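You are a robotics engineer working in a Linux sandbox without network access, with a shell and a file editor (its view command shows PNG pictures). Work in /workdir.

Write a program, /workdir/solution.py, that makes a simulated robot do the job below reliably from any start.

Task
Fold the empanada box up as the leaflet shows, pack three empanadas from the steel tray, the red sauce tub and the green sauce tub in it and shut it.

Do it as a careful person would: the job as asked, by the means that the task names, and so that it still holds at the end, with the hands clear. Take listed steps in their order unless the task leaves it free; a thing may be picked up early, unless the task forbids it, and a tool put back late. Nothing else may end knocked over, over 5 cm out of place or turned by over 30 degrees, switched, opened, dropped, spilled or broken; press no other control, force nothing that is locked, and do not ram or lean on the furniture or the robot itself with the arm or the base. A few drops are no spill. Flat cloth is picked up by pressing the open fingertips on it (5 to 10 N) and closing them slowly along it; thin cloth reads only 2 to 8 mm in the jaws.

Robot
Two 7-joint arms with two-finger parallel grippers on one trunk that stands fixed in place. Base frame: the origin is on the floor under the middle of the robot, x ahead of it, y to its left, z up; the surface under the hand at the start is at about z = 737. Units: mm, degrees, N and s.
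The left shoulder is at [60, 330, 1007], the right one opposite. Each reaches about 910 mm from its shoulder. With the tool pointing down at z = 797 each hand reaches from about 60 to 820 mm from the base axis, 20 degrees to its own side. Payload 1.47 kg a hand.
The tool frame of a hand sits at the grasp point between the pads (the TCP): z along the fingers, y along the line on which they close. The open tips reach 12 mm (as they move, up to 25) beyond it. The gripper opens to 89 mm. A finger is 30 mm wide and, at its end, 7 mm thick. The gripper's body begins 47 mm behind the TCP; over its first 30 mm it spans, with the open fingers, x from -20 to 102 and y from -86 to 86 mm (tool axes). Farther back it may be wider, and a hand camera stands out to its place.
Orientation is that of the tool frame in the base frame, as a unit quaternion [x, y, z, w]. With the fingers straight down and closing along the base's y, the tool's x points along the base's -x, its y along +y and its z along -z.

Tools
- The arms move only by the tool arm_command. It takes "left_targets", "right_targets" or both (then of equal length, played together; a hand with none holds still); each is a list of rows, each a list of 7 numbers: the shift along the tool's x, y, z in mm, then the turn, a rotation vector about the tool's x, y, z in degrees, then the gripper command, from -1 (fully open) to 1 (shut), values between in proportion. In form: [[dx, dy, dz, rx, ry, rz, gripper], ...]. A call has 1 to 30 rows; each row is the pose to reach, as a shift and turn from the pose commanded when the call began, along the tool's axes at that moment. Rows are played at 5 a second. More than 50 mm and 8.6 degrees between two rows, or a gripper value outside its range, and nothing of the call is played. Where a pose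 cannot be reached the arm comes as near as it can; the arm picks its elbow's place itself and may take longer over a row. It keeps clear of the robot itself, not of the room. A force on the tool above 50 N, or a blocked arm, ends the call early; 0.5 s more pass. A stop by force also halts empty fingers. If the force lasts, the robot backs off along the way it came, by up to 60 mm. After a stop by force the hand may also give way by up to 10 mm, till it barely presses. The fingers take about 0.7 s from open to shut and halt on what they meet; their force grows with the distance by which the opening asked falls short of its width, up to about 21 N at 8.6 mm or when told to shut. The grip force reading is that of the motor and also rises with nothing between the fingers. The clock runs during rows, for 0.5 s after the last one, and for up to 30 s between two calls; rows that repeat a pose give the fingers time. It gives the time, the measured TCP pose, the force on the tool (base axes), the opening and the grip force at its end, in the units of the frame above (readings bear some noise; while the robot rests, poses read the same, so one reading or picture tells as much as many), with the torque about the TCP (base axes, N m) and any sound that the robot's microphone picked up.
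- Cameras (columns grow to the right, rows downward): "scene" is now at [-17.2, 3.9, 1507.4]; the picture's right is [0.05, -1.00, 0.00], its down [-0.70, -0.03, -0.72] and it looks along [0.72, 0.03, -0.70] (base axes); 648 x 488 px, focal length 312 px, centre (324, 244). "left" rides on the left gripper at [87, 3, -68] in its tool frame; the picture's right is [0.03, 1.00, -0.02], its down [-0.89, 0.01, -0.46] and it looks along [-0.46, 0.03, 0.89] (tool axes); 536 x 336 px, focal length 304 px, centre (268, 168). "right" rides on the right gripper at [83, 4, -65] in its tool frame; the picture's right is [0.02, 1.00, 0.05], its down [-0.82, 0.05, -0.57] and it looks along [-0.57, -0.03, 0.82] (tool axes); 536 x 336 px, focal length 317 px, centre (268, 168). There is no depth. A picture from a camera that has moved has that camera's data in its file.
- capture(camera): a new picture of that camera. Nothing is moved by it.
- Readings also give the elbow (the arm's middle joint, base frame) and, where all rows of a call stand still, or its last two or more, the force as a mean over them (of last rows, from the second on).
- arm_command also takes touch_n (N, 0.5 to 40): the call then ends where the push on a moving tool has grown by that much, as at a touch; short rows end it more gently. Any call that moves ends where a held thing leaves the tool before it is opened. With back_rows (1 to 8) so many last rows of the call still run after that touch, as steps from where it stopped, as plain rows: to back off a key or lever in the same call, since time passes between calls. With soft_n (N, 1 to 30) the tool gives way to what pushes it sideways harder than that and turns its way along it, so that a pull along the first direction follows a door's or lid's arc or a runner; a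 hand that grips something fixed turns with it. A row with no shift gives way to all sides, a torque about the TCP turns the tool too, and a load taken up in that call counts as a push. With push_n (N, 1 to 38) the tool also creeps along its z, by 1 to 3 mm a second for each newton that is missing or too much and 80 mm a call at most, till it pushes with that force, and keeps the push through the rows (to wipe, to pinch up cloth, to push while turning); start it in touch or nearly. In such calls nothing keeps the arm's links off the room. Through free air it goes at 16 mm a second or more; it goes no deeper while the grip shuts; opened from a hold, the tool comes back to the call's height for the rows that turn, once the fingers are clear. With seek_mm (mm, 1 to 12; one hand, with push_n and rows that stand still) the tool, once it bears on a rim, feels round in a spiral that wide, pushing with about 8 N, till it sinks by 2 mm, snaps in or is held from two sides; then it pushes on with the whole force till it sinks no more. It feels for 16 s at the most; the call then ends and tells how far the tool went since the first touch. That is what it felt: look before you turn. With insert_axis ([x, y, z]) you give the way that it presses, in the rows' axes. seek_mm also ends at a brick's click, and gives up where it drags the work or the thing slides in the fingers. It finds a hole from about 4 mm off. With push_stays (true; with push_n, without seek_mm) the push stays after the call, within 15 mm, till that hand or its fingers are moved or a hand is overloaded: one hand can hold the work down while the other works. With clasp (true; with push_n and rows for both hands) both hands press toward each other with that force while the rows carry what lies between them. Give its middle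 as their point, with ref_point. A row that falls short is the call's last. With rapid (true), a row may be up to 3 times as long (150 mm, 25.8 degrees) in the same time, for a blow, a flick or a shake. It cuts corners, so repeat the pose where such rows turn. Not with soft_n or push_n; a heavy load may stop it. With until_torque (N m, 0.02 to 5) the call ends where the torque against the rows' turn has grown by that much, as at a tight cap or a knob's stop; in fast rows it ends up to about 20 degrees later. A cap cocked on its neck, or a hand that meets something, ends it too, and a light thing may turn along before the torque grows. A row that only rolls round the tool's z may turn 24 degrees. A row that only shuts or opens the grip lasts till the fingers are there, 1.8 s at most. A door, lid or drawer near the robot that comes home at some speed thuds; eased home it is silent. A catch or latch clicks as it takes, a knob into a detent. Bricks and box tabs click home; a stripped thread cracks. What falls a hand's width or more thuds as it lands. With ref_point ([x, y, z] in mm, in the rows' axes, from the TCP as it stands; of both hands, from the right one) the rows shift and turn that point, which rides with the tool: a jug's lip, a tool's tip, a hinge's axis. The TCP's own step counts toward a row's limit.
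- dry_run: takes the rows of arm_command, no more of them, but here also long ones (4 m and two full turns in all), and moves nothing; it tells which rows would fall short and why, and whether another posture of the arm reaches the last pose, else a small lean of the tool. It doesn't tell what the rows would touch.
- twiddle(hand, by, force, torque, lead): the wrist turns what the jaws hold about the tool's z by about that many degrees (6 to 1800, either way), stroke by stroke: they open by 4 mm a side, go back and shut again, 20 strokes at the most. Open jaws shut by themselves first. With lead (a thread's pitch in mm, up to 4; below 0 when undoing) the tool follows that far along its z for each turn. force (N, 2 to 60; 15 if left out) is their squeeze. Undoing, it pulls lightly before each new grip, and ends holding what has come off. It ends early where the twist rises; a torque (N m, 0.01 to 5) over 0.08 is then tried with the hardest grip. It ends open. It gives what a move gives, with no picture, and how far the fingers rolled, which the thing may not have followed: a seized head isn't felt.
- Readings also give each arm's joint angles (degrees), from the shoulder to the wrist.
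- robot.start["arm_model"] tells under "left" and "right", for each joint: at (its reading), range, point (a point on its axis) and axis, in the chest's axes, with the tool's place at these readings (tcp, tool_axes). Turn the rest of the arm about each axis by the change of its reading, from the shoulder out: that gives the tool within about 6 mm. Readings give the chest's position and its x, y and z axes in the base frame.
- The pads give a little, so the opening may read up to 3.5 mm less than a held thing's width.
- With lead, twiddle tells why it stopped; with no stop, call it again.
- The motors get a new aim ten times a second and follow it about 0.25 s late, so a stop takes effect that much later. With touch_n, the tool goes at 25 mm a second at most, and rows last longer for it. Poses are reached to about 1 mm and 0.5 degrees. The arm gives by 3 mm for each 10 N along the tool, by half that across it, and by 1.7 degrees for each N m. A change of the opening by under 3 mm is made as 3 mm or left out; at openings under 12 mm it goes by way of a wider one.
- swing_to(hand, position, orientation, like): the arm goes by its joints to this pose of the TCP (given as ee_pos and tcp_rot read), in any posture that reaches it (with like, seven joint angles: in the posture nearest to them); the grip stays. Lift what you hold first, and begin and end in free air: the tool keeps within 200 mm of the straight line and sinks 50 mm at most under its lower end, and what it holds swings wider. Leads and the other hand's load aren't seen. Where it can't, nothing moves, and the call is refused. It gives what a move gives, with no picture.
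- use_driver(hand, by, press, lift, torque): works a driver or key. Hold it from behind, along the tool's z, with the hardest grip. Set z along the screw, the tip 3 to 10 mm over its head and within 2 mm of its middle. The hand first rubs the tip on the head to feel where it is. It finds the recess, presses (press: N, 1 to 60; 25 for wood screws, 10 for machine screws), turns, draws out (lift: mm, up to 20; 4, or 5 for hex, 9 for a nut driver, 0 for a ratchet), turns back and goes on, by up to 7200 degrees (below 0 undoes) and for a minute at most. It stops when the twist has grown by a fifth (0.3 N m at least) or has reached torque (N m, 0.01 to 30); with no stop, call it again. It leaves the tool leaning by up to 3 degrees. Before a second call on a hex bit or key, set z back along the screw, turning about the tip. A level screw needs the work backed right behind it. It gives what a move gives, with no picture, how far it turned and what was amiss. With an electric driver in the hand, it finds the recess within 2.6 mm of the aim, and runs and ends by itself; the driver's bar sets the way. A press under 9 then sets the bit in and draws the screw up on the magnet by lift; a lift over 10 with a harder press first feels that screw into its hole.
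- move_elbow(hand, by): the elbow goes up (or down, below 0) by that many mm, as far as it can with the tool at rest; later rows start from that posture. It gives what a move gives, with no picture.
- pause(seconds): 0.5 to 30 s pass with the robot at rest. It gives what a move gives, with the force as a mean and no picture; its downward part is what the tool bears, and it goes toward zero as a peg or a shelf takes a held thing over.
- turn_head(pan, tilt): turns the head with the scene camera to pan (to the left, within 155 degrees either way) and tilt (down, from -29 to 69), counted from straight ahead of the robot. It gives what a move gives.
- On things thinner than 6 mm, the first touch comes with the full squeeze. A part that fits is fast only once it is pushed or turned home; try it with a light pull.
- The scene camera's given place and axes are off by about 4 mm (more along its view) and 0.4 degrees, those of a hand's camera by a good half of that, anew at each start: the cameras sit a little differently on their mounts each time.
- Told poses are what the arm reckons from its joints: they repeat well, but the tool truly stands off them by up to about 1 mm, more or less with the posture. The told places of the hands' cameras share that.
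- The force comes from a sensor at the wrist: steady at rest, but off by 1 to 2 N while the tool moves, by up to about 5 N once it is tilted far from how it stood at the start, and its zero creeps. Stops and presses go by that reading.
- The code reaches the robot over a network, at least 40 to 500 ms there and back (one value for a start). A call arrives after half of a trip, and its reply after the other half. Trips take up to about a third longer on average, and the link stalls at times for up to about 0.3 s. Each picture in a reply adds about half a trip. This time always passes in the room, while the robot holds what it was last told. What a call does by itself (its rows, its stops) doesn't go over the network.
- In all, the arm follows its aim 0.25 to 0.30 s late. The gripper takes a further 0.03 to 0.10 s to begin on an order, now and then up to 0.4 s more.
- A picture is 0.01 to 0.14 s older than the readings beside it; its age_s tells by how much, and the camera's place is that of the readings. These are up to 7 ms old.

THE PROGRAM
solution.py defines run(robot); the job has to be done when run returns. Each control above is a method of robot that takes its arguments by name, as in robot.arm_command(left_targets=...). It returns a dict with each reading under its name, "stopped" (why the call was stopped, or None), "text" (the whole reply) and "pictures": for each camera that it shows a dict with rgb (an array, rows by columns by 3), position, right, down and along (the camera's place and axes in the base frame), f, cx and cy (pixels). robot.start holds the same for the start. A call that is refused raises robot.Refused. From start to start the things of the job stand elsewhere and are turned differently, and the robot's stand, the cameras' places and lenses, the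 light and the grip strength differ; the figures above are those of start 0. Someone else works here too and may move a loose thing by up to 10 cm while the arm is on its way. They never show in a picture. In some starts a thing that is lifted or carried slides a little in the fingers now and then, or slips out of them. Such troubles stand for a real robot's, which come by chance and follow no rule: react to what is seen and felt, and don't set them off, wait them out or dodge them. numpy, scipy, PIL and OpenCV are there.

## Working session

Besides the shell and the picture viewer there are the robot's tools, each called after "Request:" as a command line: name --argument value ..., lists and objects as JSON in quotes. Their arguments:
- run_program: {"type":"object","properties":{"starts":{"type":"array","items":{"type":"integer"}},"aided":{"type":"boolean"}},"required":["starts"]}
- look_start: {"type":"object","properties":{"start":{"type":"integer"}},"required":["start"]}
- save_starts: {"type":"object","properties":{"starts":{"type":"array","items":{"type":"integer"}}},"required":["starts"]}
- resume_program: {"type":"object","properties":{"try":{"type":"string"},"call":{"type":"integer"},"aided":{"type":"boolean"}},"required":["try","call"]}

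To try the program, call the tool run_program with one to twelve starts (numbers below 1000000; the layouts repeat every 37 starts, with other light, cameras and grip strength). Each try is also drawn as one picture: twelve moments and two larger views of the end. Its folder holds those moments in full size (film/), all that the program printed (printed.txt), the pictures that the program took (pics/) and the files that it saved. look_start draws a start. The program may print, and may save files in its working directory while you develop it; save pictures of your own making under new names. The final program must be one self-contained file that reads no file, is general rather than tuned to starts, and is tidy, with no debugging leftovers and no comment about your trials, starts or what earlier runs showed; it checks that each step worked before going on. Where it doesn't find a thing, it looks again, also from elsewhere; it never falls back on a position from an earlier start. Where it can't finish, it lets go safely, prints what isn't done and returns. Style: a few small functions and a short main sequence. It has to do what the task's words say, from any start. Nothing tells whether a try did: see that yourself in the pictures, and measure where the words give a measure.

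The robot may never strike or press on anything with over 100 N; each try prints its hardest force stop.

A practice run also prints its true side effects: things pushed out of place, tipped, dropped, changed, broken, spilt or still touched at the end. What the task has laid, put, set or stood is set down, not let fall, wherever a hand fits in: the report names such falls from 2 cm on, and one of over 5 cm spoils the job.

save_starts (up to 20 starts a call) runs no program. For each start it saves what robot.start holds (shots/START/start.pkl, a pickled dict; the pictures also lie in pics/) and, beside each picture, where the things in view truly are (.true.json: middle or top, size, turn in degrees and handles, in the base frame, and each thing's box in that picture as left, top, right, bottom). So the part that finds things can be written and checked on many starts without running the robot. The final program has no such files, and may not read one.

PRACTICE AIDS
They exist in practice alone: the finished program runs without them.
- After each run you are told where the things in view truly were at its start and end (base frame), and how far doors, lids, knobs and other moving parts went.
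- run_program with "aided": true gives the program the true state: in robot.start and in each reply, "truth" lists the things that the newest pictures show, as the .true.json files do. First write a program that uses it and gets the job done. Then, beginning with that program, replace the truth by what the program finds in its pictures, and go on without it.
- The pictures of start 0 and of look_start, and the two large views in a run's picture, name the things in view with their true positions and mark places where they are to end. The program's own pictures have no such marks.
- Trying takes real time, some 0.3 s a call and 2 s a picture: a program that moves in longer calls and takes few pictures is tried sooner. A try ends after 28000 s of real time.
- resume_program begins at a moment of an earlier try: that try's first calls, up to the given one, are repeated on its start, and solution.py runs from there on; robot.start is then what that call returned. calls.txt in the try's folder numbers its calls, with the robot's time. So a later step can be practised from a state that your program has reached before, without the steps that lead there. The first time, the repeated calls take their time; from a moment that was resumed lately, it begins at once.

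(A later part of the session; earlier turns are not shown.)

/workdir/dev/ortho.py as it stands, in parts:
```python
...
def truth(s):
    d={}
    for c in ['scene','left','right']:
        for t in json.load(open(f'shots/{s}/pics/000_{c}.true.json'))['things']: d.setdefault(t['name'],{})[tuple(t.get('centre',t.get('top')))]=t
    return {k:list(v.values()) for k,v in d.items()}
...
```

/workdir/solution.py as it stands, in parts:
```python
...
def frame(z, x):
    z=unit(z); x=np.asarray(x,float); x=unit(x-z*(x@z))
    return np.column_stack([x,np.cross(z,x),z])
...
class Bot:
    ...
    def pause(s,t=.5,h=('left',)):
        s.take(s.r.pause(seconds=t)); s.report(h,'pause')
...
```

```bash
cd /workdir && cat runs/015_start0/log.txt | cut -c1-150 | head -80; ls runs/015_start0
```

```text
13  r 87.8,1.7,29.4  F -7.5,-10.0,30.0 g0   box(551,230,738)y-10 t0 
shot scene box(552,230,738)y-10 t0
31 pause l -187.6,0.0,40.4   g0   box(553,231,738)y-9 t0 other F -3.6,-5.6,29.1
9 0 [a-0 r56.3 n-1.2 F8.1,8.4] [a1 r55.4 n-0.9 F4.8,0.3] [a4 r55.4 n-1.1 F5.2,-0.6] [a8 r55.4 n-0.9 F4.9,-0.8] [a10 r55.1 n-1.0 F4.6,-1.4] [a0 r50.8 n
shot scene 
48 pause l -181.4,0.4,47.1   g0   box(554,232,738)y-10 t0 ls=2 other F -1.7,-4.1,28.3
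16 0 [a-0 r56.8 n-0.9 F9.5,5.2] [a1 r56.7 n-1.0 F6.7,-0.1] [a4 r56.3 n-0.9 F6.1,-0.8] [a8 r56.2 n-1.2 F6.0,-1.1] [a10 r56.0 n-1.1 F5.6,-1.6] [a13 r56.
shot scene 
74 pause l -159.0,1.0,68.4  F 0.1,0.0,0.7 g0   box(555,232,738)y-10 t0 ls=14 other F -0.8,-3.7,29.2
9 0.6 [a2 r56.8 n-3.1 F10.1,5.8] [a4 r56.6 n-3.2 F7.7,0.2] [a6 r56.5 n-3.4 F7.3,-0.0] [a9 r56.7 n-2.9 F8.4,-0.4] [a12 r56.2 n-2.9 F7.3,-1.0] [a15 r55.
76  l -178.6,-0.2,27.3   g0    other F -0.7,-4.1,29.0
79  l -158.6,0.5,52.6 e -2.6,0.5,-0.3 F -5.1,0.4,2.8 g0   ls=46 other F -0.2,-2.9,28.6
81  l -149.8,-0.3,39.1  F -3.6,-0.0,1.9 g0   ls=58 other F -0.4,-3.0,28.7
82  l -175.8,0.5,38.9   g0   ls=26 other F -0.6,-3.5,28.9
84 pause l -175.6,0.5,39.0   g0    other F -0.4,-3.2,28.8
86  l -147.6,-0.4,36.1 e -12.1,-0.4,-2.9 F -26.0,-0.0,11.7 g0   box(577,227,738)y-10 t0 ls=24 other F 10.8,-2.7,28.3
88  l -175.5,-0.2,39.0   g0   ls=26 other F 9.8,-3.2,29.1
90 pause l -175.3,-0.0,39.1   g0    other F 9.6,-3.4,29.2
93  l -135.0,-0.5,35.4 e -14.0,-0.5,-3.6 F -27.5,1.1,11.1 g0   box(590,225,738)y-9 t0 ls=23 other F 11.9,-3.6,29.5
94  l -176.1,0.2,39.2   g0   ls=26 other F 10.8,-4.2,30.4
96 pause l -175.7,0.4,39.3   g0    other F 10.5,-4.2,30.2
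97  l -131.8,-0.8,52.7 e -10.8,-0.8,-1.3 F -26.4,0.0,14.4 g0   ls=29 other F 11.7,-2.8,29.2
99  l -116.0,0.5,54.2   g0   ls=25 other F 10.5,-3.9,30.1
101  l -176.9,0.1,53.4   g0    other F 10.6,-3.8,30.0
103 pause l -176.3,-0.0,53.6   g0    other F 10.1,-4.0,30.2
104  l -121.1,0.1,54.2   g0   box(590,226,738)y-9 t0 other F 9.5,-3.7,30.5
105  l -111.6,-0.6,54.1   g0   box(589,226,738)y-9 t0 other F 9.3,-4.4,30.5
108  l -176.0,0.8,53.8   g0    other F 9.4,-4.1,30.5
110 pause l -176.1,0.7,53.8   g0    other F 9.2,-4.3,30.6
111  l -121.0,0.7,54.0   g0    other F 9.3,-3.6,30.3
112  l -104.1,0.3,53.9   g0    other F 8.7,-4.7,30.9
115  l -176.1,0.0,53.7   g0    other F 8.8,-4.6,30.4
116 pause l -175.7,0.3,53.7   g0    other F 8.5,-4.5,30.7
117  l -120.9,0.2,54.7   g0    other F 8.4,-4.2,31.0
119  l -97.1,0.2,53.9   g0    other F 8.3,-4.4,30.6
121  l -175.8,0.1,54.1   g0   box(588,226,738)y-9 t0 other F 8.1,-4.8,30.9
123 pause l -175.4,0.3,54.2   g0    other F 8.1,-4.5,30.9
134 pause l -175.4,0.3,54.2   g0    other F 7.3,-4.6,31.0
164 pause l -175.4,0.3,54.2   g0   box(587,227,738)y-9 t0 other F 5.7,-4.4,31.2
shot scene 
shot left 
shot right 
calls.txt
film
film.png
log.txt
pics
printed.txt
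solution.py
```

```bash
mkdir -p /workdir/src && cd /workdir && cat > src/a_core.py <<'E'
"""Folds the empanada box, packs it and shuts it.

Box frame: origin on the table under the middle of the base, x toward the far side wall,
y toward the lid, z up. Units: mm, degrees, N.
"""
import cv2
import numpy as np
from scipy.optimize import least_squares
from scipy.spatial.transform import Rotation

X, Y, Z = np.eye(3)
OPEN = 89.0          # widest gap of the jaws
HALF_FINGER = 15.0   # half the width of a finger
CARD = 2.2           # thickness of the card
SHOULDER = {'left': np.array([60., 330., 1007.]), 'right': np.array([60., -330., 1007.])}


class Failed(Exception):
    """A step could not be done."""


# ---------------------------------------------------------------- geometry

def vec(*values):
    return np.array(values, float)


def unit(v):
    return v / np.linalg.norm(v)


def sind(angle):
    return np.sin(np.radians(angle))


def cosd(angle):
    return np.cos(np.radians(angle))


def wrap(angle):
    return (angle + 180) % 360 - 180


def heading(v):
    return np.degrees(np.arctan2(v[1], v[0]))


def rot(axis, angle):
    return Rotation.from_rotvec(unit(axis) * angle, degrees=True).as_matrix()


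def rotvec(R):
    return Rotation.from_matrix(R).as_rotvec(degrees=True)


def upright(camera, lean=0.0, toward=X):
    """Tool axes: fingers down, the camera on the given side, the wrist leant toward a direction."""
    camera = unit(camera)
    return rot(np.cross(Z, toward), lean) @ np.column_stack([camera, np.cross(camera, Z), -Z])


def yaw_and_tilt(R):
    """Splits tool axes into the camera's heading and the turn that leans the tool from upright."""
    axis = np.cross(-Z, R[:, 2])
    size = np.linalg.norm(axis)
    tilt = axis / max(size, 1e-9) * np.arctan2(size, -R[2, 2])
    return heading(Rotation.from_rotvec(-tilt).apply(R[:, 0])), tilt


def tip(gap=0.0, x=0.0, y=0.0):
    """A point level with the fingertips, in the tool frame; the tips advance as the jaws shut."""
    return vec(x, y, np.sqrt(55 ** 2 - (gap / 2 - 9) ** 2) - 30.1)


def spare_reach(side, p, R):
    """How much farther the arm could stretch with its tool at this pose."""
    d = p - 247 * R[:, 2] - SHOULDER[side]
    along = d @ R[:, 2]
    return 649 - np.hypot(along, np.linalg.norm(d - along * R[:, 2]) - 76)


class Frame:
    """A level frame in the robot's base frame."""

    def __init__(self, origin, yaw):
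        self.origin, self.yaw = np.array(origin, float), yaw

    @property
    def axes(self):
        return rot(Z, self.yaw)

    def world(self, p):
        return self.origin + np.asarray(p) @ self.axes.T

    def local(self, p):
        return (np.asarray(p) - self.origin) @ self.axes

    def pose(self, p, R, gap=0.0, point=None):
        """The waypoint that brings a point of the tool (by default, between the tips) to p."""
        point = tip(gap) if point is None else point
        return self.world(p - R @ point), self.axes @ R, gap


# ---------------------------------------------------------------- arms

class Hand:
    """One arm, moved through waypoints (position, axes, gap) in the base frame."""

    def __init__(self, robot, side):
        self.robot, self.side, self.reply = robot, side, robot.start
        self.p, self.R = self.measured()
        self.gap = min(self.opening(), OPEN)
        self.zero = np.zeros(3)

    def read(self, name):
        return np.array(self.reply[f'{self.side}_{name}'], float)

    def measured(self):
        return self.read('ee_pos'), Rotation.from_quat(self.read('tcp_rot')).as_matrix()

    def opening(self):
        return float(self.read('finger_gap'))

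    def force(self):
        return self.read('wrist_force') - self.zero

    def tare(self):
        self.zero = self.read('wrist_force')

    def wait(self, seconds=0.5):
        self.reply = self.robot.pause(seconds=seconds)

    def steps(self, waypoints, step, turn):
        p0, R0, gap0 = self.p, self.R, self.gap
        for p, R, gap in waypoints:
            swing = rotvec(R0.T @ R)
            count = int(np.ceil(max(1e-6, np.linalg.norm(p - p0) / step, np.linalg.norm(swing) / turn)))
            for t in np.arange(1, count + 1) / count:
                yield (p0 + t * (p - p0), R0 @ Rotation.from_rotvec(t * swing, degrees=True).as_matrix(),
                       gap0 + t * (gap - gap0))
            p0, R0, gap0 = p, R, gap

    def move(self, *waypoints, step=40.0, turn=8.0, **options):
        """Plays the waypoints; returns why the move was stopped, or None."""
        todo = list(self.steps(waypoints, step, turn))
        while todo:
            part, todo = todo[:20], todo[20:]
            rows = [[*(self.R.T @ (p - self.p)).tolist(), *rotvec(self.R.T @ R).tolist(),
                     float(np.clip(1 - 2 * gap / OPEN, -1, 1))] for p, R, gap in part]
            self.reply = self.robot.arm_command(**{f'{self.side}_targets': rows}, **options)
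            self.p, self.R, self.gap = part[-1]
            p, R = self.measured()
            short = np.linalg.norm(p - self.p) > 15 or np.linalg.norm(rotvec(R.T @ self.R)) > 6
            if self.reply['stopped'] or short or 'push_n' in options:
                self.p, self.R = p, R
                return self.reply['stopped'] or ('fell short' if short else None)
        return None

    def shift(self, by, gap=None, **options):
        return self.move((self.p + by, self.R, self.gap if gap is None else gap), **options)

    def grip(self, gap):
        return self.shift(0, gap)

    def travel(self, waypoint, height):
        """Goes up to the height, over and down to the waypoint, rolling the way that the wrist allows."""
        p, R, gap = waypoint
        ends = []
        for q, axes in ((self.p, self.R), (p, R)):
            yaw, tilt = yaw_and_tilt(axes)
            arm = heading(q - 247 * axes[:, 2] - SHOULDER[self.side])
            ends.append(np.r_[q[:2], max(q[2], height), arm + wrap(yaw - arm), tilt])
        route = [(e[:3], Rotation.from_rotvec(e[4:]).as_matrix() @ upright(rot(Z, e[3]) @ X), gap)
                 for e in np.linspace(*ends, 2 + int(abs(ends[1][3] - ends[0][3]) // 64))]
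        route[0] = (*route[0][:2], self.gap)
        why = self.move(*route, waypoint)
        if why:
            raise Failed(f'the {self.side} hand could not get to its place: {why}')

    def touch_down(self, depth, force=3.0):
        """Sinks until it touches; tells whether it did."""
        return bool(self.shift(-depth * Z, step=2.5, touch_n=force))

    def press(self, force, stay=True):
        """Pushes straight down with this force, which may stay on while the other hand works."""
        self.move(*[(self.p, self.R, self.gap)] * 8, push_n=force, push_stays=stay,
                  insert_axis=(-self.R[2]).tolist())

    def picture(self):
        return self.robot.capture(camera=self.side)['pictures'][self.side]


E
cat > dev/dbg.py <<'E'

# ======== development only
np.set_printoptions(precision=1,suppress=True,linewidth=200)
def log(*a):
    with open('log.txt','a') as f: print(*a,file=f)
def fm(v): return ','.join('%.1f'%x for x in np.ravel(v))
class Spy:
    def __init__(s,robot):
        s.r=robot; s.start=robot.start; s.Refused=robot.Refused; s.truth={}; s.seen={}; s.verbose=False; s.ref=Frame((0,0,0),0); s.t=0; s.items=[]
        s.take(robot.start)
    def take(s,r):
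        s.t=r.get('t',s.t)
        its=[t for t in r.get('truth') or [] if t['name'] in('empanada','sauce tub')]
        if its: s.items=its
        for t in r.get('truth') or []:
            s.truth[t['name'].replace('empanada box','').strip() or 'box']=t
    def news(s):
        o=[]
        for n,t in sorted(s.truth.items()):
            x=None
            if 'now' in t: x='%s=%d'%(''.join(w[0] for w in n.split()),round(t['now'])); s.seen.setdefault(n,x.split('=')[0]+'=0')
            if n=='box': x='box(%d,%d,%d)y%.0f t%s'%(*t['centre'],t['yaw'],t['tilt'])
            if x and s.seen.get(n)!=x: o.append(x); s.seen[n]=x
        return ' '.join(o)
    def note(s,*a): log('%.0f'%s.t,*a,s.news())
    def __getattr__(s,name):
        f=getattr(s.r,name)
        def g(**kw):
            r=f(**kw); s.take(r); s.n=s.__dict__.get('n',0)+1
            extra={k:v for k,v in r.items() if not k.startswith(('left','right','chest','head','stop')) and k not in('t','text','truth','pictures')}
            st=r.get('stopped') or ''
            if 'as much as was asked' in st: st='TOUCH'
            if name=='arm_command' and (s.verbose or extra or st not in('','TOUCH')):
                for h in('left','right'):
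                    if h+'_targets' in kw:
                        F=np.array(r[h+'_wrist_force'])@s.ref.axes
                        s.note('#%d'%s.n,h[0],fm(s.ref.local(r[h+'_ee_pos'])),'F',fm(F),'g%.0f'%r[h+'_finger_gap'],st,extra or '')
            elif extra and name!='dry_run': s.note(name,extra)
            return r
        return g
    def look(s,tag=''):
        s.capture(camera='scene'); s.note('#%d look'%s.n,tag)
    def true_frame(s):
        t=s.truth['box']; yaw=t['yaw']
        return vec(*t['centre'][:2],t['foot_top_z'][0]),yaw
E
cat > src/d_fold.py <<'E'
# ---------------------------------------------------------------- folding

def pin(hand, box, spot, R):
    """Holds the blank down with the shut fingers of one hand."""
    corner = tip(0, -HALF_FINGER * np.sign(round(R[2, 0], 2)))
    hand.travel(box.pose(spot + 14 * Z, R, 0, corner), box.origin[2] + 120)
    if not hand.touch_down(30):
        raise Failed('the blank was not felt under the hand')
    hand.press(28)


def lift_edge(hand, box, crease, out, length, camera, top):
    """Catches the cut edge of a flat panel on the fingertips' narrow face and swings it up.

    Returns the panel's length as felt, or None if the edge slipped off.
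    """
    axis = np.cross(out, Z)
    corner = tip(0, -HALF_FINGER * np.sign(camera @ out))

    def pose(angle, radius, lift=0.0):
        R = upright(camera, 9 + 0.62 * angle, -out)
        return box.pose(crease + rot(axis, angle) @ out * radius + lift * Z, R, 0, corner)

    def thrust(angle):
        return hand.force() @ box.axes @ rot(axis, angle) @ out

    radius = length + 6
    hand.travel(pose(0, radius, 10), box.origin[2] + 120)
    hand.tare()
    if hand.touch_down(22):
        box.origin[2] = (hand.p + hand.R @ corner)[2]
    radius = length
    while True:
        hand.move(pose(0, radius, -1), step=3)
        lacking = 7.5 + 0.4 * max(hand.force()[2], 0) - thrust(0)
        log('  in r%.1f F'%radius,fm(hand.force()@box.axes),fm(box.local(hand.measured()[0]+hand.measured()[1]@corner)),hand.robot.news())
        if lacking < 1 or radius < length - 12:
            break
        radius -= np.clip(0.4 * lacking, 1, 2.5)
    felt = (box.local(hand.measured()[0] + hand.measured()[1] @ corner) - crease) @ out
    angle = 0
    for goal in (6, 14, *np.arange(26, top, 12), top):
        hand.move(*[pose(a, radius) for a in np.linspace(angle, goal, 5)[1:]])
        angle = goal
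        log('  a%d r%.1f N%.1f'%(angle,radius,thrust(angle)),hand.robot.news())
        if thrust(angle) < 2:
            break
        radius += np.clip(0.3 * (thrust(angle) - 8), -1.5, 1.5)
    hand.move(pose(angle, length + 12, 2), step=10)
    return felt if angle > 0.75 * top else None


def push_over(hand, box, crease, out, length, camera, start, top):
    """Waypoints that push a raised panel over with the upright fingers' narrow face."""
    corner = tip(0, -HALF_FINGER * np.sign(camera @ out))
    way = []
    for angle in np.linspace(start, top, int(abs(top - start) / 6) + 2):
        if angle < 90:
            p = out * (length - 2) * cosd(angle) + Z * max(length * sind(angle) - 16, 2)
        else:
            p = (out * cosd(angle) + Z * sind(angle)) * (length - 16)
        way.append(box.pose(crease + p + out * sind(angle) + Z * max(-cosd(angle), 0), upright(camera), 0, corner))
    return way


def fold_side(hand, box, sign):
    crease, out = vec(sign * box.W / 2, 25, 0), sign * X
    for _ in range(3):
        length = lift_edge(hand, box, crease, out, box.H, X, 50)
        if length:
            break
    else:
        raise Failed('a side wall could not be lifted')
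    hand.robot.note('lifted, felt %.1f'%length)
    crease = crease + out * (length - box.H)
    way = push_over(hand, box, crease, out, box.H, X, 18, 140)
    p, R, gap = way[0]
    p = p + box.axes @ out * 10
    hand.move((p + 25 * Z, R, gap), (p, R, gap), step=15)
    hand.tare()
    hand.robot.note('before')
    hand.move(*way, step=8)
    hand.robot.note('top',fm(hand.force()@box.axes))
    hand.wait(8)
    hand.robot.note('held',fm(hand.force()@box.axes))
    a=140
    for b in (120,105,95,85,70,55):
        hand.move(*push_over(hand, box, crease, out, box.H, X, a, b)); a=b
        hand.wait()
        hand.robot.note('back',b,fm(hand.force()@box.axes))
    hand.shift(60 * Z)


E
cat > dev/exp.py <<'E'
def setup(robot):
    robot=Spy(robot); left,right=Hand(robot,'left'),Hand(robot,'right')
    if 'box' not in robot.truth: robot.look()
    box=Frame(*robot.true_frame()); box.W,box.D=robot.truth['box']['size'][:2]; box.H=56; robot.ref=box
    return robot,left,right,box
def retrue(robot,box):
    o,box.yaw=robot.true_frame(); box.origin[:2]=o[:2]
E
cat > dev/mk.sh <<'E'
#!/bin/bash
# build an experiment: sources + debug + stdin
cd /workdir; cat src/[a-y]_*.py dev/dbg.py dev/exp.py - > solution.py; python3 -m py_compile solution.py
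E
cat > dev/last.sh <<'E'
#!/bin/bash
for d in $(ls -d /workdir/runs/*/ | sort -V | tail -${1:-1}); do echo $d; cat $d/log.txt; done
E
chmod +x dev/*.sh
dev/mk.sh <<'E'
def run(robot):
    robot,left,right,box=setup(robot)
    left.travel(box.pose(vec(-box.W/2-60,60,200),upright(X)),900)
    robot.look()
    t=robot.truth['left side']; box.H=2*np.linalg.norm(vec(*t['centre'])-t['pivot']); log('H',box.H); box.H=56
    pin(right,box,vec(0,-box.D/2+15,0),upright(Y,40,-Y))
    robot.note('pinned',fm(right.force()@box.axes)); retrue(robot,box)
    fold_side(left,box,-1)
    robot.look()
E
```

```text
(no output)
```

Request:
run_program --starts '[3,4,5,10]' --aided true

```text
start 3: the program crashed; ended at 61 s after 37 calls; force stops 0; side effects: eb box is still touched; picture: runs/018_start3/film.png
truly, at the start (base frame, mm): empanada box middle [612.0, 233.0, 735.0], turned -7.0 degrees; empanada middle [523.0, -111.0, 753.0], turned -6.0 degrees; empanada box inside top [612.0, 235.0, 736.0], turned -7.0 degrees; empanada middle [506.0, -247.0, 753.0], turned 175.0 degrees; empanada middle [529.0, -177.0, 753.0], turned -175.0 degrees; sauce tub middle [587.0, -59.0, 753.0], turned -43.0 degrees; sauce tub middle [502.0, -42.0, 753.0], turned 96.0 degrees; empanada box left side middle [469.0, 252.0, 735.0], turned to 0.0 degrees (shut 90.0, open 0.0); empanada box left front ear middle [453.0, 125.0, 735.0], turned to -0.0 degrees (shut 90.0, open 0.0); steel tray middle [522.0, -155.0, 739.0], turned 172.0 degrees; empanada box left back ear middle [486.0, 376.0, 735.0], turned to 0.0 degrees (shut 90.0, open 0.0); empanada box front wall middle [596.0, 108.0, 735.0], turned to -0.0 degrees (shut 90.0, open 0.0); empanada box wall top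 middle [592.0, 77.0, 735.0], turned to -0.0 degrees (shut 90.0, open 0.0); empanada box inner wall middle [588.0, 47.0, 735.0], turned to -0.0 degrees (shut 90.0, open 0.0); empanada box back wall middle [628.0, 359.0, 735.0], turned to -0.0 degrees (shut 90.0, open 0.0); empanada box left lid wing middle [511.0, 503.0, 735.0], turned to 0.0 degrees (shut 90.0, open 0.0)
truly, at the end (base frame, mm): empanada box middle [620.0, 237.0, 735.0], turned -8.0 degrees; empanada middle [523.0, -111.0, 753.0], turned -6.0 degrees; empanada box inside top [620.0, 238.0, 736.0], turned -8.0 degrees; empanada middle [529.0, -177.0, 753.0], turned -175.0 degrees; sauce tub middle [587.0, -59.0, 753.0], turned -43.0 degrees; sauce tub middle [502.0, -42.0, 753.0], turned 96.0 degrees; empanada box front wall middle [602.0, 111.0, 735.0], turned to 0.0 degrees (shut 90.0, open 0.0); empanada box left side middle [478.0, 257.0, 735.0], turned to 0.0 degrees (shut 90.0, open 0.0); empanada box wall top middle [598.0, 81.0, 735.0], turned to -0.0 degrees (shut 90.0, open 0.0); empanada box inner wall middle [593.0, 51.0, 735.0], turned to -0.0 degrees (shut 90.0, open 0.0); empanada box left back ear middle [496.0, 382.0, 735.0], turned to 0.0 degrees (shut 90.0, open 0.0); empanada box right front ear middle [744.0, 90.0, 735.0], turned to 0.0 degrees (shut 90.0, open 0.0); empanada box left front ear middle [460.0, 131.0, 735.0], turned to 0.1 degrees (shut 90.0, open 0.0); empanada box right side middle [762.0, 216.0, 735.0], turned to 0.0 degrees (shut 90.0, open 0.0); empanada box back wall middle [638.0, 362.0, 735.0], turned to 0.0 degrees (shut 90.0, open 0.0); empanada box left lid wing middle [523.0, 507.0, 735.0], turned to 0.0 degrees (shut 90.0, open 0.0)
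truly, parts that move: empanada box left side turns from 90 (shut) to 0 (open) degrees: 0 at the start, 0 to 0 on the way, 0 at the end; empanada box left front ear turns from 90 (shut) to 0 (open) degrees: -0 at the start, -0 to 0.1 on the way, 0.1 at the end; empanada box left back ear turns from 90 (shut) to 0 (open) degrees: 0 at the start, 0 to 0 on the way, 0 at the end; empanada box front wall turns from 90 (shut) to 0 (open) degrees: -0 at the start, -0 to -0 on the way, 0 at the end; empanada box wall top turns from 90 (shut) to 0 (open) degrees: -0 at the start, -0 to -0 on the way, -0 at the end; empanada box inner wall turns from 90 (shut) to 0 (open) degrees: -0 at the start, -0 to -0 on the way, -0 at the end; empanada box back wall turns from 90 (shut) to 0 (open) degrees: -0 at the start, -0 to -0 on the way, 0 at the end; empanada box left lid wing turns from 90 (shut) to 0 (open) degrees: 0 at the start, 0 to 0 on the way, 0 at the end
Traceback (most recent call last):
  File "solution.py", line 345, in run
    fold_side(left,box,-1)
    ~~~~~~~~~^^^^^^^^^^^^^
  File "solution.py", line 265, in fold_side
    raise Failed('a side wall could not be lifted')
<run_path>.Failed: a side wall could not be lifted

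start 4: the program crashed; ended at 70 s after 39 calls; force stops 0; side effects: eb box is still touched; picture: runs/018_start4/film.png
truly, at the start (base frame, mm): empanada box middle [496.0, 170.0, 746.0], turned -10.0 degrees; empanada middle [517.0, -135.0, 763.0], turned -102.0 degrees; empanada box inside top [496.0, 172.0, 747.0], turned -10.0 degrees; empanada middle [393.0, -104.0, 763.0], turned -98.0 degrees; empanada middle [455.0, -118.0, 763.0], turned 75.0 degrees; sauce tub middle [589.0, -95.0, 765.0], turned 5.0 degrees; sauce tub middle [559.0, -194.0, 765.0], turned -63.0 degrees; empanada box left side middle [373.0, 192.0, 746.0], turned to 0.0 degrees (shut 90.0, open 0.0); empanada box front wall middle [475.0, 45.0, 746.0], turned to -0.0 degrees (shut 90.0, open 0.0); empanada box left front ear middle [352.0, 66.0, 746.0], turned to -0.0 degrees (shut 90.0, open 0.0); empanada box wall top middle [470.0, 18.0, 746.0], turned to -0.0 degrees (shut 90.0, open 0.0); steel tray middle [483.0, -124.0, 750.0], turned 79.0 degrees; empanada box inner wall middle [465.0, -9.0, 746.0], turned to -0.0 degrees (shut 90.0, open 0.0); empanada box back wall middle [518.0, 296.0, 746.0], turned to -0.0 degrees (shut 90.0, open 0.0); empanada box left back ear middle [395.0, 316.0, 746.0], turned to 0.0 degrees (shut 90.0, open 0.0); empanada box right side middle [620.0, 149.0, 746.0], turned to 0.0 degrees (shut 90.0, open 0.0)
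truly, at the end (base frame, mm): empanada box middle [501.0, 173.0, 746.0], turned -11.0 degrees; empanada middle [517.0, -135.0, 763.0], turned -102.0 degrees; empanada box inside top [501.0, 174.0, 747.0], turned -11.0 degrees; empanada middle [393.0, -104.0, 763.0], turned -98.0 degrees; empanada middle [455.0, -118.0, 763.0], turned 75.0 degrees; sauce tub middle [589.0, -95.0, 765.0], turned 5.0 degrees; sauce tub middle [559.0, -194.0, 765.0], turned -63.0 degrees; empanada box front wall middle [478.0, 48.0, 746.0], turned to 0.0 degrees (shut 90.0, open 0.0); empanada box left side middle [378.0, 196.0, 746.0], turned to -0.0 degrees (shut 90.0, open 0.0); empanada box wall top middle [473.0, 21.0, 746.0], turned to -0.0 degrees (shut 90.0, open 0.0); empanada box inner wall middle [468.0, -6.0, 746.0], turned to -0.0 degrees (shut 90.0, open 0.0); empanada box left back ear middle [402.0, 320.0, 746.0], turned to 0.0 degrees (shut 90.0, open 0.0); empanada box left front ear middle [355.0, 71.0, 746.0], turned to 0.1 degrees (shut 90.0, open 0.0); empanada box right front ear middle [600.0, 25.0, 746.0], turned to 0.0 degrees (shut 90.0, open 0.0); empanada box right side middle [624.0, 150.0, 746.0], turned to 0.0 degrees (shut 90.0, open 0.0); steel tray middle [483.0, -124.0, 750.0], turned 79.0 degrees
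truly, parts that move: empanada box left side turns from 90 (shut) to 0 (open) degrees: 0 at the start, 0 to 0 on the way, -0 at the end; empanada box front wall turns from 90 (shut) to 0 (open) degrees: -0 at the start, -0 to -0 on the way, 0 at the end; empanada box left front ear turns from 90 (shut) to 0 (open) degrees: -0 at the start, -0 to 0.1 on the way, 0.1 at the end; empanada box wall top turns from 90 (shut) to 0 (open) degrees: -0 at the start, -0 to -0 on the way, -0 at the end; empanada box inner wall turns from 90 (shut) to 0 (open) degrees: -0 at the start, -0 to -0 on the way, -0 at the end; empanada box back wall turns from 90 (shut) to 0 (open) degrees: -0 at the start, -0 to -0 on the way, -0 at the end; empanada box left back ear turns from 90 (shut) to 0 (open) degrees: 0 at the start, 0 to 0 on the way, 0 at the end; empanada box right side turns from 90 (shut) to 0 (open) degrees: 0 at the start, 0 to 0 on the way, 0 at the end
Traceback (most recent call last):
  File "solution.py", line 345, in run
    fold_side(left,box,-1)
    ~~~~~~~~~^^^^^^^^^^^^^
  File "solution.py", line 265, in fold_side
    raise Failed('a side wall could not be lifted')
<run_path>.Failed: a side wall could not be lifted

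start 5: the program crashed; ended at 59 s after 39 calls; force stops 0; side effects: eb box is still touched; picture: runs/018_start5/film.png
truly, at the start (base frame, mm): empanada box middle [426.0, 419.0, 734.0], turned -11.0 degrees; empanada middle [517.0, -15.0, 753.0], turned -134.0 degrees; empanada box inside top [426.0, 420.0, 735.0], turned -11.0 degrees; empanada middle [467.0, 32.0, 753.0], turned -128.0 degrees; empanada middle [568.0, -61.0, 753.0], turned -127.0 degrees; sauce tub middle [419.0, 91.0, 753.0], turned 116.0 degrees; sauce tub middle [383.0, 29.0, 753.0], turned -111.0 degrees; steel tray middle [494.0, 5.0, 739.0], turned -130.0 degrees; empanada box front wall middle [403.0, 308.0, 734.0], turned to -0.0 degrees (shut 90.0, open 0.0); empanada box back wall middle [448.0, 529.0, 734.0], turned to -0.0 degrees (shut 90.0, open 0.0); empanada box left side middle [288.0, 447.0, 734.0], turned to 0.0 degrees (shut 90.0, open 0.0); empanada box wall top middle [398.0, 282.0, 734.0], turned to -0.0 degrees (shut 90.0, open 0.0); empanada box right side middle [563.0, 391.0, 734.0], turned to 0.0 degrees (shut 90.0, open 0.0); empanada box inner wall middle [393.0, 256.0, 734.0], turned to -0.0 degrees (shut 90.0, open 0.0); empanada box left front ear middle [265.0, 332.0, 734.0], turned to -0.0 degrees (shut 90.0, open 0.0); empanada box left back ear middle [311.0, 556.0, 734.0], turned to 0.0 degrees (shut 90.0, open 0.0)
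truly, at the end (base frame, mm): empanada box middle [431.0, 425.0, 734.0], turned -12.0 degrees; empanada middle [517.0, -15.0, 753.0], turned -134.0 degrees; empanada box inside top [431.0, 426.0, 735.0], turned -12.0 degrees; empanada middle [467.0, 32.0, 753.0], turned -128.0 degrees; sauce tub middle [419.0, 91.0, 753.0], turned 116.0 degrees; sauce tub middle [383.0, 29.0, 753.0], turned -111.0 degrees; empanada box front wall middle [408.0, 315.0, 734.0], turned to 0.0 degrees (shut 90.0, open 0.0); empanada box wall top middle [402.0, 288.0, 734.0], turned to -0.0 degrees (shut 90.0, open 0.0); empanada box left side middle [293.0, 453.0, 734.0], turned to 0.4 degrees (shut 90.0, open 0.0); empanada box inner wall middle [397.0, 262.0, 734.0], turned to -0.0 degrees (shut 90.0, open 0.0); empanada box left back ear middle [316.0, 563.0, 734.0], turned to 0.0 degrees (shut 90.0, open 0.0); empanada box right front ear middle [544.0, 282.0, 734.0], turned to 0.0 degrees (shut 90.0, open 0.0); empanada box left front ear middle [270.0, 339.0, 734.0], turned to 0.0 degrees (shut 90.0, open 0.0); empanada box right side middle [568.0, 396.0, 734.0], turned to 0.0 degrees (shut 90.0, open 0.0); empanada box back wall middle [454.0, 535.0, 734.0], turned to 0.0 degrees (shut 90.0, open 0.0); empanada box left lid wing middle [348.0, 672.0, 734.0], turned to 0.0 degrees (shut 90.0, open 0.0)
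truly, parts that move: empanada box front wall turns from 90 (shut) to 0 (open) degrees: -0 at the start, -0 to -0 on the way, 0 at the end; empanada box back wall turns from 90 (shut) to 0 (open) degrees: -0 at the start, -0 to -0 on the way, 0 at the end; empanada box left side turns from 90 (shut) to 0 (open) degrees: 0 at the start, 0 to 4.1 on the way, 0.4 at the end; empanada box wall top turns from 90 (shut) to 0 (open) degrees: -0 at the start, -0 to -0 on the way, -0 at the end; empanada box right side turns from 90 (shut) to 0 (open) degrees: 0 at the start, 0 to 0 on the way, 0 at the end; empanada box inner wall turns from 90 (shut) to 0 (open) degrees: -0 at the start, -0 to -0 on the way, -0 at the end; empanada box left front ear turns from 90 (shut) to 0 (open) degrees: -0 at the start, -0 to -0 on the way, 0 at the end; empanada box left back ear turns from 90 (shut) to 0 (open) degrees: 0 at the start, 0 to 0 on the way, 0 at the end
Traceback (most recent call last):
  File "solution.py", line 345, in run
    fold_side(left,box,-1)
    ~~~~~~~~~^^^^^^^^^^^^^
  File "solution.py", line 265, in fold_side
    raise Failed('a side wall could not be lifted')
<run_path>.Failed: a side wall could not be lifted

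start 10: the program crashed; ended at 57 s after 37 calls; force stops 0; side effects: eb box is still touched; picture: runs/018_start10/film.png
truly, at the start (base frame, mm): empanada box middle [554.0, 119.0, 736.0], turned 35.0 degrees; empanada middle [544.0, -217.0, 755.0], turned 22.0 degrees; empanada box inside top [554.0, 120.0, 737.0], turned 35.0 degrees; empanada middle [570.0, -280.0, 754.0], turned 11.0 degrees; empanada middle [520.0, -154.0, 755.0], turned 3.0 degrees; sauce tub middle [601.0, -355.0, 755.0], turned 22.0 degrees; sauce tub middle [513.0, -369.0, 755.0], turned -97.0 degrees; empanada box left side middle [435.0, 36.0, 736.0], turned to 0.1 degrees (shut 90.0, open 0.0); steel tray middle [557.0, -247.0, 742.0], turned 8.0 degrees; empanada box left front ear middle [505.0, -64.0, 736.0], turned to -0.0 degrees (shut 90.0, open 0.0); empanada box left back ear middle [367.0, 134.0, 736.0], turned to 0.0 degrees (shut 90.0, open 0.0); empanada box front wall middle [624.0, 19.0, 736.0], turned to -0.0 degrees (shut 90.0, open 0.0); empanada box back wall middle [485.0, 219.0, 736.0], turned to 0.0 degrees (shut 90.0, open 0.0); empanada box wall top middle [642.0, -6.0, 736.0], turned to -0.0 degrees (shut 90.0, open 0.0); empanada box inner wall middle [659.0, -32.0, 736.0], turned to 0.0 degrees (shut 90.0, open 0.0); empanada box left lid wing middle [303.0, 240.0, 735.0], turned to -0.0 degrees (shut 90.0, open 0.0)
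truly, at the end (base frame, mm): empanada box middle [560.0, 122.0, 735.0], turned 33.0 degrees; empanada middle [544.0, -216.0, 755.0], turned 22.0 degrees; empanada box inside top [560.0, 123.0, 736.0], turned 33.0 degrees; empanada middle [571.0, -279.0, 754.0], turned 11.0 degrees; empanada middle [520.0, -153.0, 755.0], turned 3.0 degrees; sauce tub middle [601.0, -354.0, 755.0], turned 22.0 degrees; sauce tub middle [514.0, -368.0, 755.0], turned -97.0 degrees; empanada box front wall middle [627.0, 21.0, 735.0], turned to 0.0 degrees (shut 90.0, open 0.0); empanada box left side middle [439.0, 42.0, 735.0], turned to 0.0 degrees (shut 90.0, open 0.0); empanada box wall top middle [645.0, -5.0, 736.0], turned to -0.0 degrees (shut 90.0, open 0.0); empanada box inner wall middle [662.0, -31.0, 735.0], turned to -0.0 degrees (shut 90.0, open 0.0); empanada box left back ear middle [373.0, 142.0, 736.0], turned to 0.0 degrees (shut 90.0, open 0.0); empanada box right front ear middle [749.0, 101.0, 736.0], turned to 0.0 degrees (shut 90.0, open 0.0); empanada box left front ear middle [506.0, -59.0, 736.0], turned to 0.0 degrees (shut 90.0, open 0.0); empanada box right side middle [682.0, 203.0, 736.0], turned to 0.0 degrees (shut 90.0, open 0.0); empanada box back wall middle [494.0, 224.0, 735.0], turned to 0.0 degrees (shut 90.0, open 0.0)
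truly, parts that move: empanada box left side turns from 90 (shut) to 0 (open) degrees: 0.1 at the start, 0 to 0.1 on the way, 0 at the end; empanada box left front ear turns from 90 (shut) to 0 (open) degrees: -0 at the start, -0 to -0 on the way, 0 at the end; empanada box left back ear turns from 90 (shut) to 0 (open) degrees: 0 at the start, 0 to 0 on the way, 0 at the end; empanada box front wall turns from 90 (shut) to 0 (open) degrees: -0 at the start, -0 to -0 on the way, 0 at the end; empanada box back wall turns from 90 (shut) to 0 (open) degrees: 0 at the start, 0 to 0 on the way, 0 at the end; empanada box wall top turns from 90 (shut) to 0 (open) degrees: -0 at the start, -0 to -0 on the way, -0 at the end; empanada box inner wall turns from 90 (shut) to 0 (open) degrees: 0 at the start, 0 to 0 on the way, -0 at the end; empanada box left lid wing turns from 90 (shut) to 0 (open) degrees: -0 at the start, -0 to -0 on the way, -0 at the end
Traceback (most recent call last):
  File "solution.py", line 345, in run
    fold_side(left,box,-1)
    ~~~~~~~~~^^^^^^^^^^^^^
  File "solution.py", line 265, in fold_side
    raise Failed('a side wall could not be lifted')
<run_path>.Failed: a side wall could not be lifted
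```

```bash
cd /workdir; dev/last.sh 4
```

```text
/workdir/runs/018_start3/
7 capture {'taken': ''} box(612,233,735)y-7 t0
7 #3 look  
H 56.568542494923804
17 pinned -8.0,-8.5,28.5 box(615,236,735)y-7 t0
  in r56.0 F -3.4,0.1,5.3 -172.5,25.5,-0.4 
  in r53.5 F -5.3,-0.5,6.6 -171.3,25.5,-0.4 
  in r51.6 F -8.2,-1.0,8.7 -171.1,25.7,-0.4 
  in r50.5 F -8.8,0.4,9.0 -171.0,25.7,-0.4 
  in r49.5 F -10.2,0.3,10.3 -170.7,25.9,-0.5 
  in r48.5 F -10.2,0.2,10.2 -169.3,26.3,-0.5 box(617,236,735)y-7 t0
  in r47.5 F -12.4,-0.5,11.9 -169.2,26.3,-0.5 
  a6 r47.5 N0.6 box(618,236,735)y-8 t0
  in r56.0 F -0.5,0.8,1.5 -171.0,25.5,-0.2 
  in r53.5 F -1.1,-0.1,2.0 -168.5,25.4,-0.3 
  in r51.0 F -4.0,-0.7,3.9 -167.3,25.4,-0.0 
  in r49.0 F -7.0,-1.3,6.0 -167.2,25.4,-0.1 box(619,236,735)y-8 t0
  in r47.8 F -8.7,-0.1,7.4 -167.2,25.4,-0.1 
  in r46.8 F -10.6,-0.3,8.5 -167.0,25.5,-0.0 
  a6 r46.8 N-0.3 box(619,237,735)y-8 t0
  in r56.0 F -1.3,0.0,2.1 -171.4,25.6,-0.2 box(620,237,735)y-8 t0
  in r53.5 F -1.0,-0.1,2.0 -168.2,25.7,-0.1 
  in r51.0 F -2.8,-0.0,3.2 -166.5,25.8,-0.1 
  in r48.6 F -5.3,1.6,5.4 -166.3,25.8,-0.2 
  in r46.9 F -9.2,0.5,7.5 -166.4,25.9,-0.1 
  in r45.9 F -11.1,0.3,8.7 -166.3,26.1,-0.1 
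  a6 r45.9 N-0.1 
/workdir/runs/018_start4/
7 capture {'taken': ''} box(496,170,746)y-10 t0
7 #3 look  
H 50.99019513592785
17 pinned -4.7,-9.5,27.5 box(497,171,746)y-10 t0
  in r56.0 F -1.7,-0.6,3.7 -155.7,26.0,-0.1 
  in r53.5 F -2.0,-0.1,2.7 -153.2,25.7,-0.2 box(497,172,746)y-10 t0
  in r51.0 F -2.7,-0.2,3.1 -150.5,25.4,-0.1 
  in r48.6 F -6.3,-1.3,5.2 -150.3,25.5,-0.1 
  in r47.3 F -8.7,-0.3,7.0 -150.2,25.6,-0.1 
  in r46.3 F -7.6,0.5,5.9 -148.8,26.1,-0.1 box(499,172,746)y-10 t0
  in r45.3 F -9.0,2.2,7.4 -148.6,26.2,-0.1 
  in r44.3 F -10.8,1.2,8.3 -148.6,26.2,-0.1 
  a6 r44.3 N-0.0 box(500,172,746)y-11 t0
  in r56.0 F -0.5,0.4,1.9 -154.9,25.1,-0.3 
  in r53.5 F -2.1,-0.8,4.7 -155.1,25.1,-0.3 
  in r51.0 F -2.6,0.2,5.1 -152.7,25.2,-0.3 box(501,172,746)y-11 t0
  in r48.5 F -1.9,-0.2,3.1 -149.4,25.1,-0.4 
  in r46.0 F -3.8,-1.0,5.2 -147.1,25.1,-0.3 
  in r43.7 F -7.0,-0.4,7.3 -147.0,25.2,-0.3 
  a6 r43.7 N-0.2 
  in r56.0 F -2.3,-0.6,2.5 -155.9,25.9,-0.1 box(501,173,746)y-11 t0
  in r53.5 F -2.9,-0.0,3.4 -153.6,25.8,0.2 
  in r51.2 F -2.4,0.6,3.1 -150.5,25.3,-0.0 
  in r48.7 F -1.5,-0.6,1.8 -148.2,25.7,-0.0 
  in r46.2 F -3.8,-1.4,3.8 -147.2,26.0,0.2 
  in r44.1 F -6.5,-0.0,5.8 -147.1,26.0,0.1 
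  in r42.8 F -8.4,-0.7,6.9 -147.0,26.0,0.1 
  a6 r42.8 N0.4 
/workdir/runs/018_start5/
7 capture {'taken': ''} box(426,419,734)y-11 t0
7 #3 look  
H 49.03060268852505
16 pinned -3.5,-10.3,27.9 box(428,424,734)y-11 t0
  in r56.0 F -1.6,0.3,2.8 -171.2,25.8,-0.6 
  in r53.5 F -1.6,-0.0,2.8 -169.4,25.4,-0.5 
  in r51.0 F -2.7,0.9,4.4 -166.2,25.3,-0.4 
  in r48.5 F -4.3,-0.0,6.2 -164.4,25.0,-0.5 
  in r46.2 F -9.6,0.8,8.7 -164.2,25.0,-0.5 
  in r45.2 F -11.6,2.9,6.4 -163.9,25.1,-0.5 box(429,424,734)y-11 t0
  a6 r45.2 N0.1 box(430,424,734)y-12 t0
  in r56.0 F -1.5,-0.2,4.0 -172.1,26.3,-0.0 
  in r53.5 F -1.4,0.2,2.1 -169.4,25.2,-0.1 
  in r51.0 F -1.6,-0.0,2.6 -166.7,25.4,-0.3 
  in r48.5 F -2.0,-0.1,3.2 -164.8,25.5,-0.2 
  in r46.0 F -3.3,-0.8,3.8 -162.8,25.2,-0.3 
  in r43.7 F -7.6,0.4,5.4 -162.7,25.2,-0.3 
  a6 r43.7 N5.3 box(430,425,734)y-12 t0 ls=4
  a14 r42.9 N-0.1 ls=0
  in r56.0 F -1.2,0.1,2.3 -171.3,26.0,-0.1 
  in r53.5 F -1.8,-0.0,3.1 -169.7,25.6,0.2 
  in r51.0 F -1.9,-0.4,3.1 -166.4,25.4,-0.1 
  in r48.5 F -1.5,-0.3,2.5 -163.7,25.6,-0.0 
  in r46.0 F -4.1,0.6,3.5 -162.2,25.7,-0.0 
  in r44.1 F -7.4,0.5,5.4 -162.1,25.8,-0.0 
  in r43.1 F -9.4,3.0,5.5 -162.0,25.8,-0.0 box(431,425,734)y-12 t0
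  a6 r43.1 N7.6 ls=4
  a14 r43.0 N0.0 ls=0
/workdir/runs/018_start10/
7 capture {'taken': ''} box(554,119,736)y35 t0
7 #3 look  
H 57.688820407423826
16 pinned -12.6,-0.9,28.3 box(554,119,735)y35 t0
  in r56.0 F -3.4,0.5,2.6 -174.1,25.3,-0.1 box(555,119,735)y35 t0
  in r53.9 F -4.3,-0.0,2.0 -172.8,25.7,-0.2 box(556,120,735)y35 t0
  in r52.3 F -6.3,1.3,3.8 -172.5,25.7,-0.2 
  in r51.2 F -6.0,0.5,3.2 -171.4,25.8,-0.1 box(557,120,735)y34 t0
  in r50.1 F -6.6,0.7,3.4 -171.0,26.1,-0.1 box(557,121,735)y34 t0
  in r49.1 F -7.8,1.4,4.1 -170.6,26.1,-0.1 box(558,121,735)y34 t0
  in r48.1 F -8.5,1.1,4.0 -170.4,26.2,-0.1 
  a6 r48.1 N0.1 box(559,122,735)y34 t0
  in r56.0 F -0.2,-0.7,1.5 -171.6,24.6,-0.1 
  in r53.5 F -1.5,0.2,2.9 -170.6,24.9,-0.0 
  in r51.0 F -3.2,0.9,3.9 -168.8,25.3,-0.1 
  in r48.6 F -5.6,1.2,4.5 -168.7,25.4,-0.0 
  in r47.2 F -7.6,0.9,4.6 -168.6,25.4,-0.1 
  in r46.2 F -8.7,1.8,5.4 -168.6,25.3,-0.1 
  a6 r46.2 N-0.0 box(560,122,735)y34 t0
  in r56.0 F -1.1,0.4,2.6 -172.3,23.9,0.1 
  in r53.5 F -1.6,-0.4,2.2 -169.8,24.3,0.1 
  in r51.0 F -2.0,-0.2,2.8 -168.0,24.8,0.0 
  in r48.5 F -4.9,1.0,4.2 -167.6,24.7,-0.0 
  in r46.8 F -7.2,0.7,4.6 -167.3,24.4,0.2 
  in r45.8 F -8.9,0.2,4.8 -167.2,24.4,0.2 
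  a6 r45.8 N0.4 box(560,122,735)y33 t0
```

```bash
cd /workdir && head -12 runs/018_start4/calls.txt | cut -c1-160; cat >> dev/exp.py <<'E'
def run(robot):
    import traceback
    robot,left,right,box=setup(robot)
    try: main(robot,left,right,box)
    except Exception: log(traceback.format_exc()[-700:])
    robot.turn_head(pan=150,tilt=-25)
E
sed -i "s/k not in('t','text','truth','pictures')/k not in('t','text','truth','pictures','taken')/" dev/dbg.py
dev/mk.sh <<'E'
def main(robot,left,right,box):
    box.H=50; hand=left
    F=right.force(); F[2]=0
    right.move(*[(right.p+F*0.5,right.R,0)]*6,push_n=30,push_stays=True,insert_axis=(-right.R[2]).tolist())
    robot.note('pin',fm(right.force()@box.axes))
    out=-X; axis=np.cross(out,Z); first=True
    for cam,l0,rate,depth,rows in [(0,9,.6,5,1),(0,3,1,5,1),(0,3,1,9,1),(0,0,1,5,1),(0,15,0,5,1),(0,3,1,3,1),(12,5,1,5,1),(-12,5,1,5,1),(180,9,.6,5,1),(180,3,1,5,1),(180,3,1,9,1)]:
        retrue(robot,box); camera=rot(Z,cam)@X; crease=vec(-box.W/2,25,0)
        corner=tip(0,-15*np.sign(camera@out))
        def pose(a,r,lift=0): return box.pose(crease+rot(axis,a)@out*r+lift*Z,upright(camera,l0+rate*a,-out),0,corner)
        def where(): return box.local(hand.measured()[0]+hand.measured()[1]@corner)-crease
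        hand.travel(pose(0,box.H+5,6),box.origin[2]+(120 if first else 40)); first=False
        hand.touch_down(12); box.origin[2]=(hand.p+hand.R@corner)[2]
        hand.move(pose(0,box.H-depth,-.3),step=3)
        s='z%.1f in[%s F%s]'%(box.origin[2],fm(where()[::2]),fm((hand.force()@box.axes)))
        for a in (2,4,6,9,13):
            hand.move(pose(a,box.H-depth))
            s+=' [%.1f z%.1f F%s]'%(robot.truth['left side']['now']*box.H/57.3,where()[2],fm((hand.force()@box.axes)))
            if abs((hand.force()@box.axes)[0])<1: break
        else: hand.move(pose(6,box.H-depth),pose(1,box.H-depth))
        robot.news(); log((cam,l0,rate,depth),s)
        hand.move(pose(0,box.H+6,6))
E
```

```text
1 4.8 s arm_command
2 7.0 s arm_command
3 7.5 s capture
4 12.2 s arm_command
5 14.8 s arm_command
6 17.4 s arm_command
7 20.0 s arm_command
8 22.2 s arm_command
9 24.0 s arm_command
10 25.2 s arm_command
11 26.4 s arm_command
12 27.7 s arm_command
```

Request:
resume_program --try "018_start4" --call 6 --aided true

```text
start 4: the program ran to its end; ended at 157 s after 87 calls; force stops 0; side effects: eb box is still touched; picture: runs/019_start4/film.png
truly, at the start (base frame, mm): empanada box middle [496.0, 170.0, 746.0], turned -10.0 degrees; empanada middle [517.0, -135.0, 763.0], turned -102.0 degrees; empanada box inside top [496.0, 172.0, 747.0], turned -10.0 degrees; empanada middle [393.0, -104.0, 763.0], turned -98.0 degrees; empanada middle [455.0, -118.0, 763.0], turned 75.0 degrees; sauce tub middle [589.0, -95.0, 765.0], turned 5.0 degrees; sauce tub middle [559.0, -194.0, 765.0], turned -63.0 degrees; empanada box left side middle [373.0, 192.0, 746.0], turned to 0.0 degrees (shut 90.0, open 0.0); empanada box front wall middle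 [475.0, 45.0, 746.0], turned to -0.0 degrees (shut 90.0, open 0.0); empanada box left front ear middle [352.0, 66.0, 746.0], turned to -0.0 degrees (shut 90.0, open 0.0); empanada box wall top middle [470.0, 18.0, 746.0], turned to -0.0 degrees (shut 90.0, open 0.0); steel tray middle [483.0, -124.0, 750.0], turned 79.0 degrees; empanada box inner wall middle [465.0, -9.0, 746.0], turned to -0.0 degrees (shut 90.0, open 0.0); empanada box back wall middle [518.0, 296.0, 746.0], turned to -0.0 degrees (shut 90.0, open 0.0); empanada box left back ear middle [395.0, 316.0, 746.0], turned to 0.0 degrees (shut 90.0, open 0.0); empanada box right side middle [620.0, 149.0, 746.0], turned to 0.0 degrees (shut 90.0, open 0.0)
truly, at the end (base frame, mm): empanada box middle [507.0, 169.0, 746.0], turned -14.0 degrees; empanada middle [517.0, -135.0, 763.0], turned -102.0 degrees; empanada box inside top [508.0, 170.0, 747.0], turned -14.0 degrees; empanada middle [393.0, -104.0, 763.0], turned -98.0 degrees; empanada middle [455.0, -118.0, 763.0], turned 75.0 degrees; sauce tub middle [589.0, -95.0, 765.0], turned 5.0 degrees; sauce tub middle [559.0, -194.0, 765.0], turned -63.0 degrees; empanada box front wall middle [477.0, 45.0, 746.0], turned to 0.0 degrees (shut 90.0, open 0.0); empanada box left side middle [386.0, 198.0, 746.0], turned to 0.0 degrees (shut 90.0, open 0.0); empanada box wall top middle [471.0, 19.0, 746.0], turned to -0.0 degrees (shut 90.0, open 0.0); empanada box inner wall middle [465.0, -8.0, 746.0], turned to -0.0 degrees (shut 90.0, open 0.0); empanada box left back ear middle [416.0, 321.0, 746.0], turned to 0.0 degrees (shut 90.0, open 0.0); empanada box left front ear middle [356.0, 75.0, 746.0], turned to 0.2 degrees (shut 90.0, open 0.0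); empanada box right front ear middle [599.0, 16.0, 746.0], turned to 0.0 degrees (shut 90.0, open 0.0); empanada box right side middle [629.0, 140.0, 746.0], turned to 0.0 degrees (shut 90.0, open 0.0); empanada box back wall middle [537.0, 292.0, 746.0], turned to 0.0 degrees (shut 90.0, open 0.0)
truly, parts that move: empanada box left side turns from 90 (shut) to 0 (open) degrees: 0 at the start, 0 to 9.1 on the way, 0 at the end; empanada box front wall turns from 90 (shut) to 0 (open) degrees: -0 at the start, -0 to -0 on the way, 0 at the end; empanada box left front ear turns from 90 (shut) to 0 (open) degrees: -0 at the start, -0 to 0.2 on the way, 0.2 at the end; empanada box wall top turns from 90 (shut) to 0 (open) degrees: -0 at the start, -0 to -0 on the way, -0 at the end; empanada box inner wall turns from 90 (shut) to 0 (open) degrees: -0 at the start, -0 to -0 on the way, -0 at the end; empanada box back wall turns from 90 (shut) to 0 (open) degrees: -0 at the start, -0 to -0 on the way, 0 at the end; empanada box left back ear turns from 90 (shut) to 0 (open) degrees: 0 at the start, 0 to 0 on the way, 0 at the end; empanada box right side turns from 90 (shut) to 0 (open) degrees: 0 at the start, 0 to 0 on the way, 0 at the end
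```

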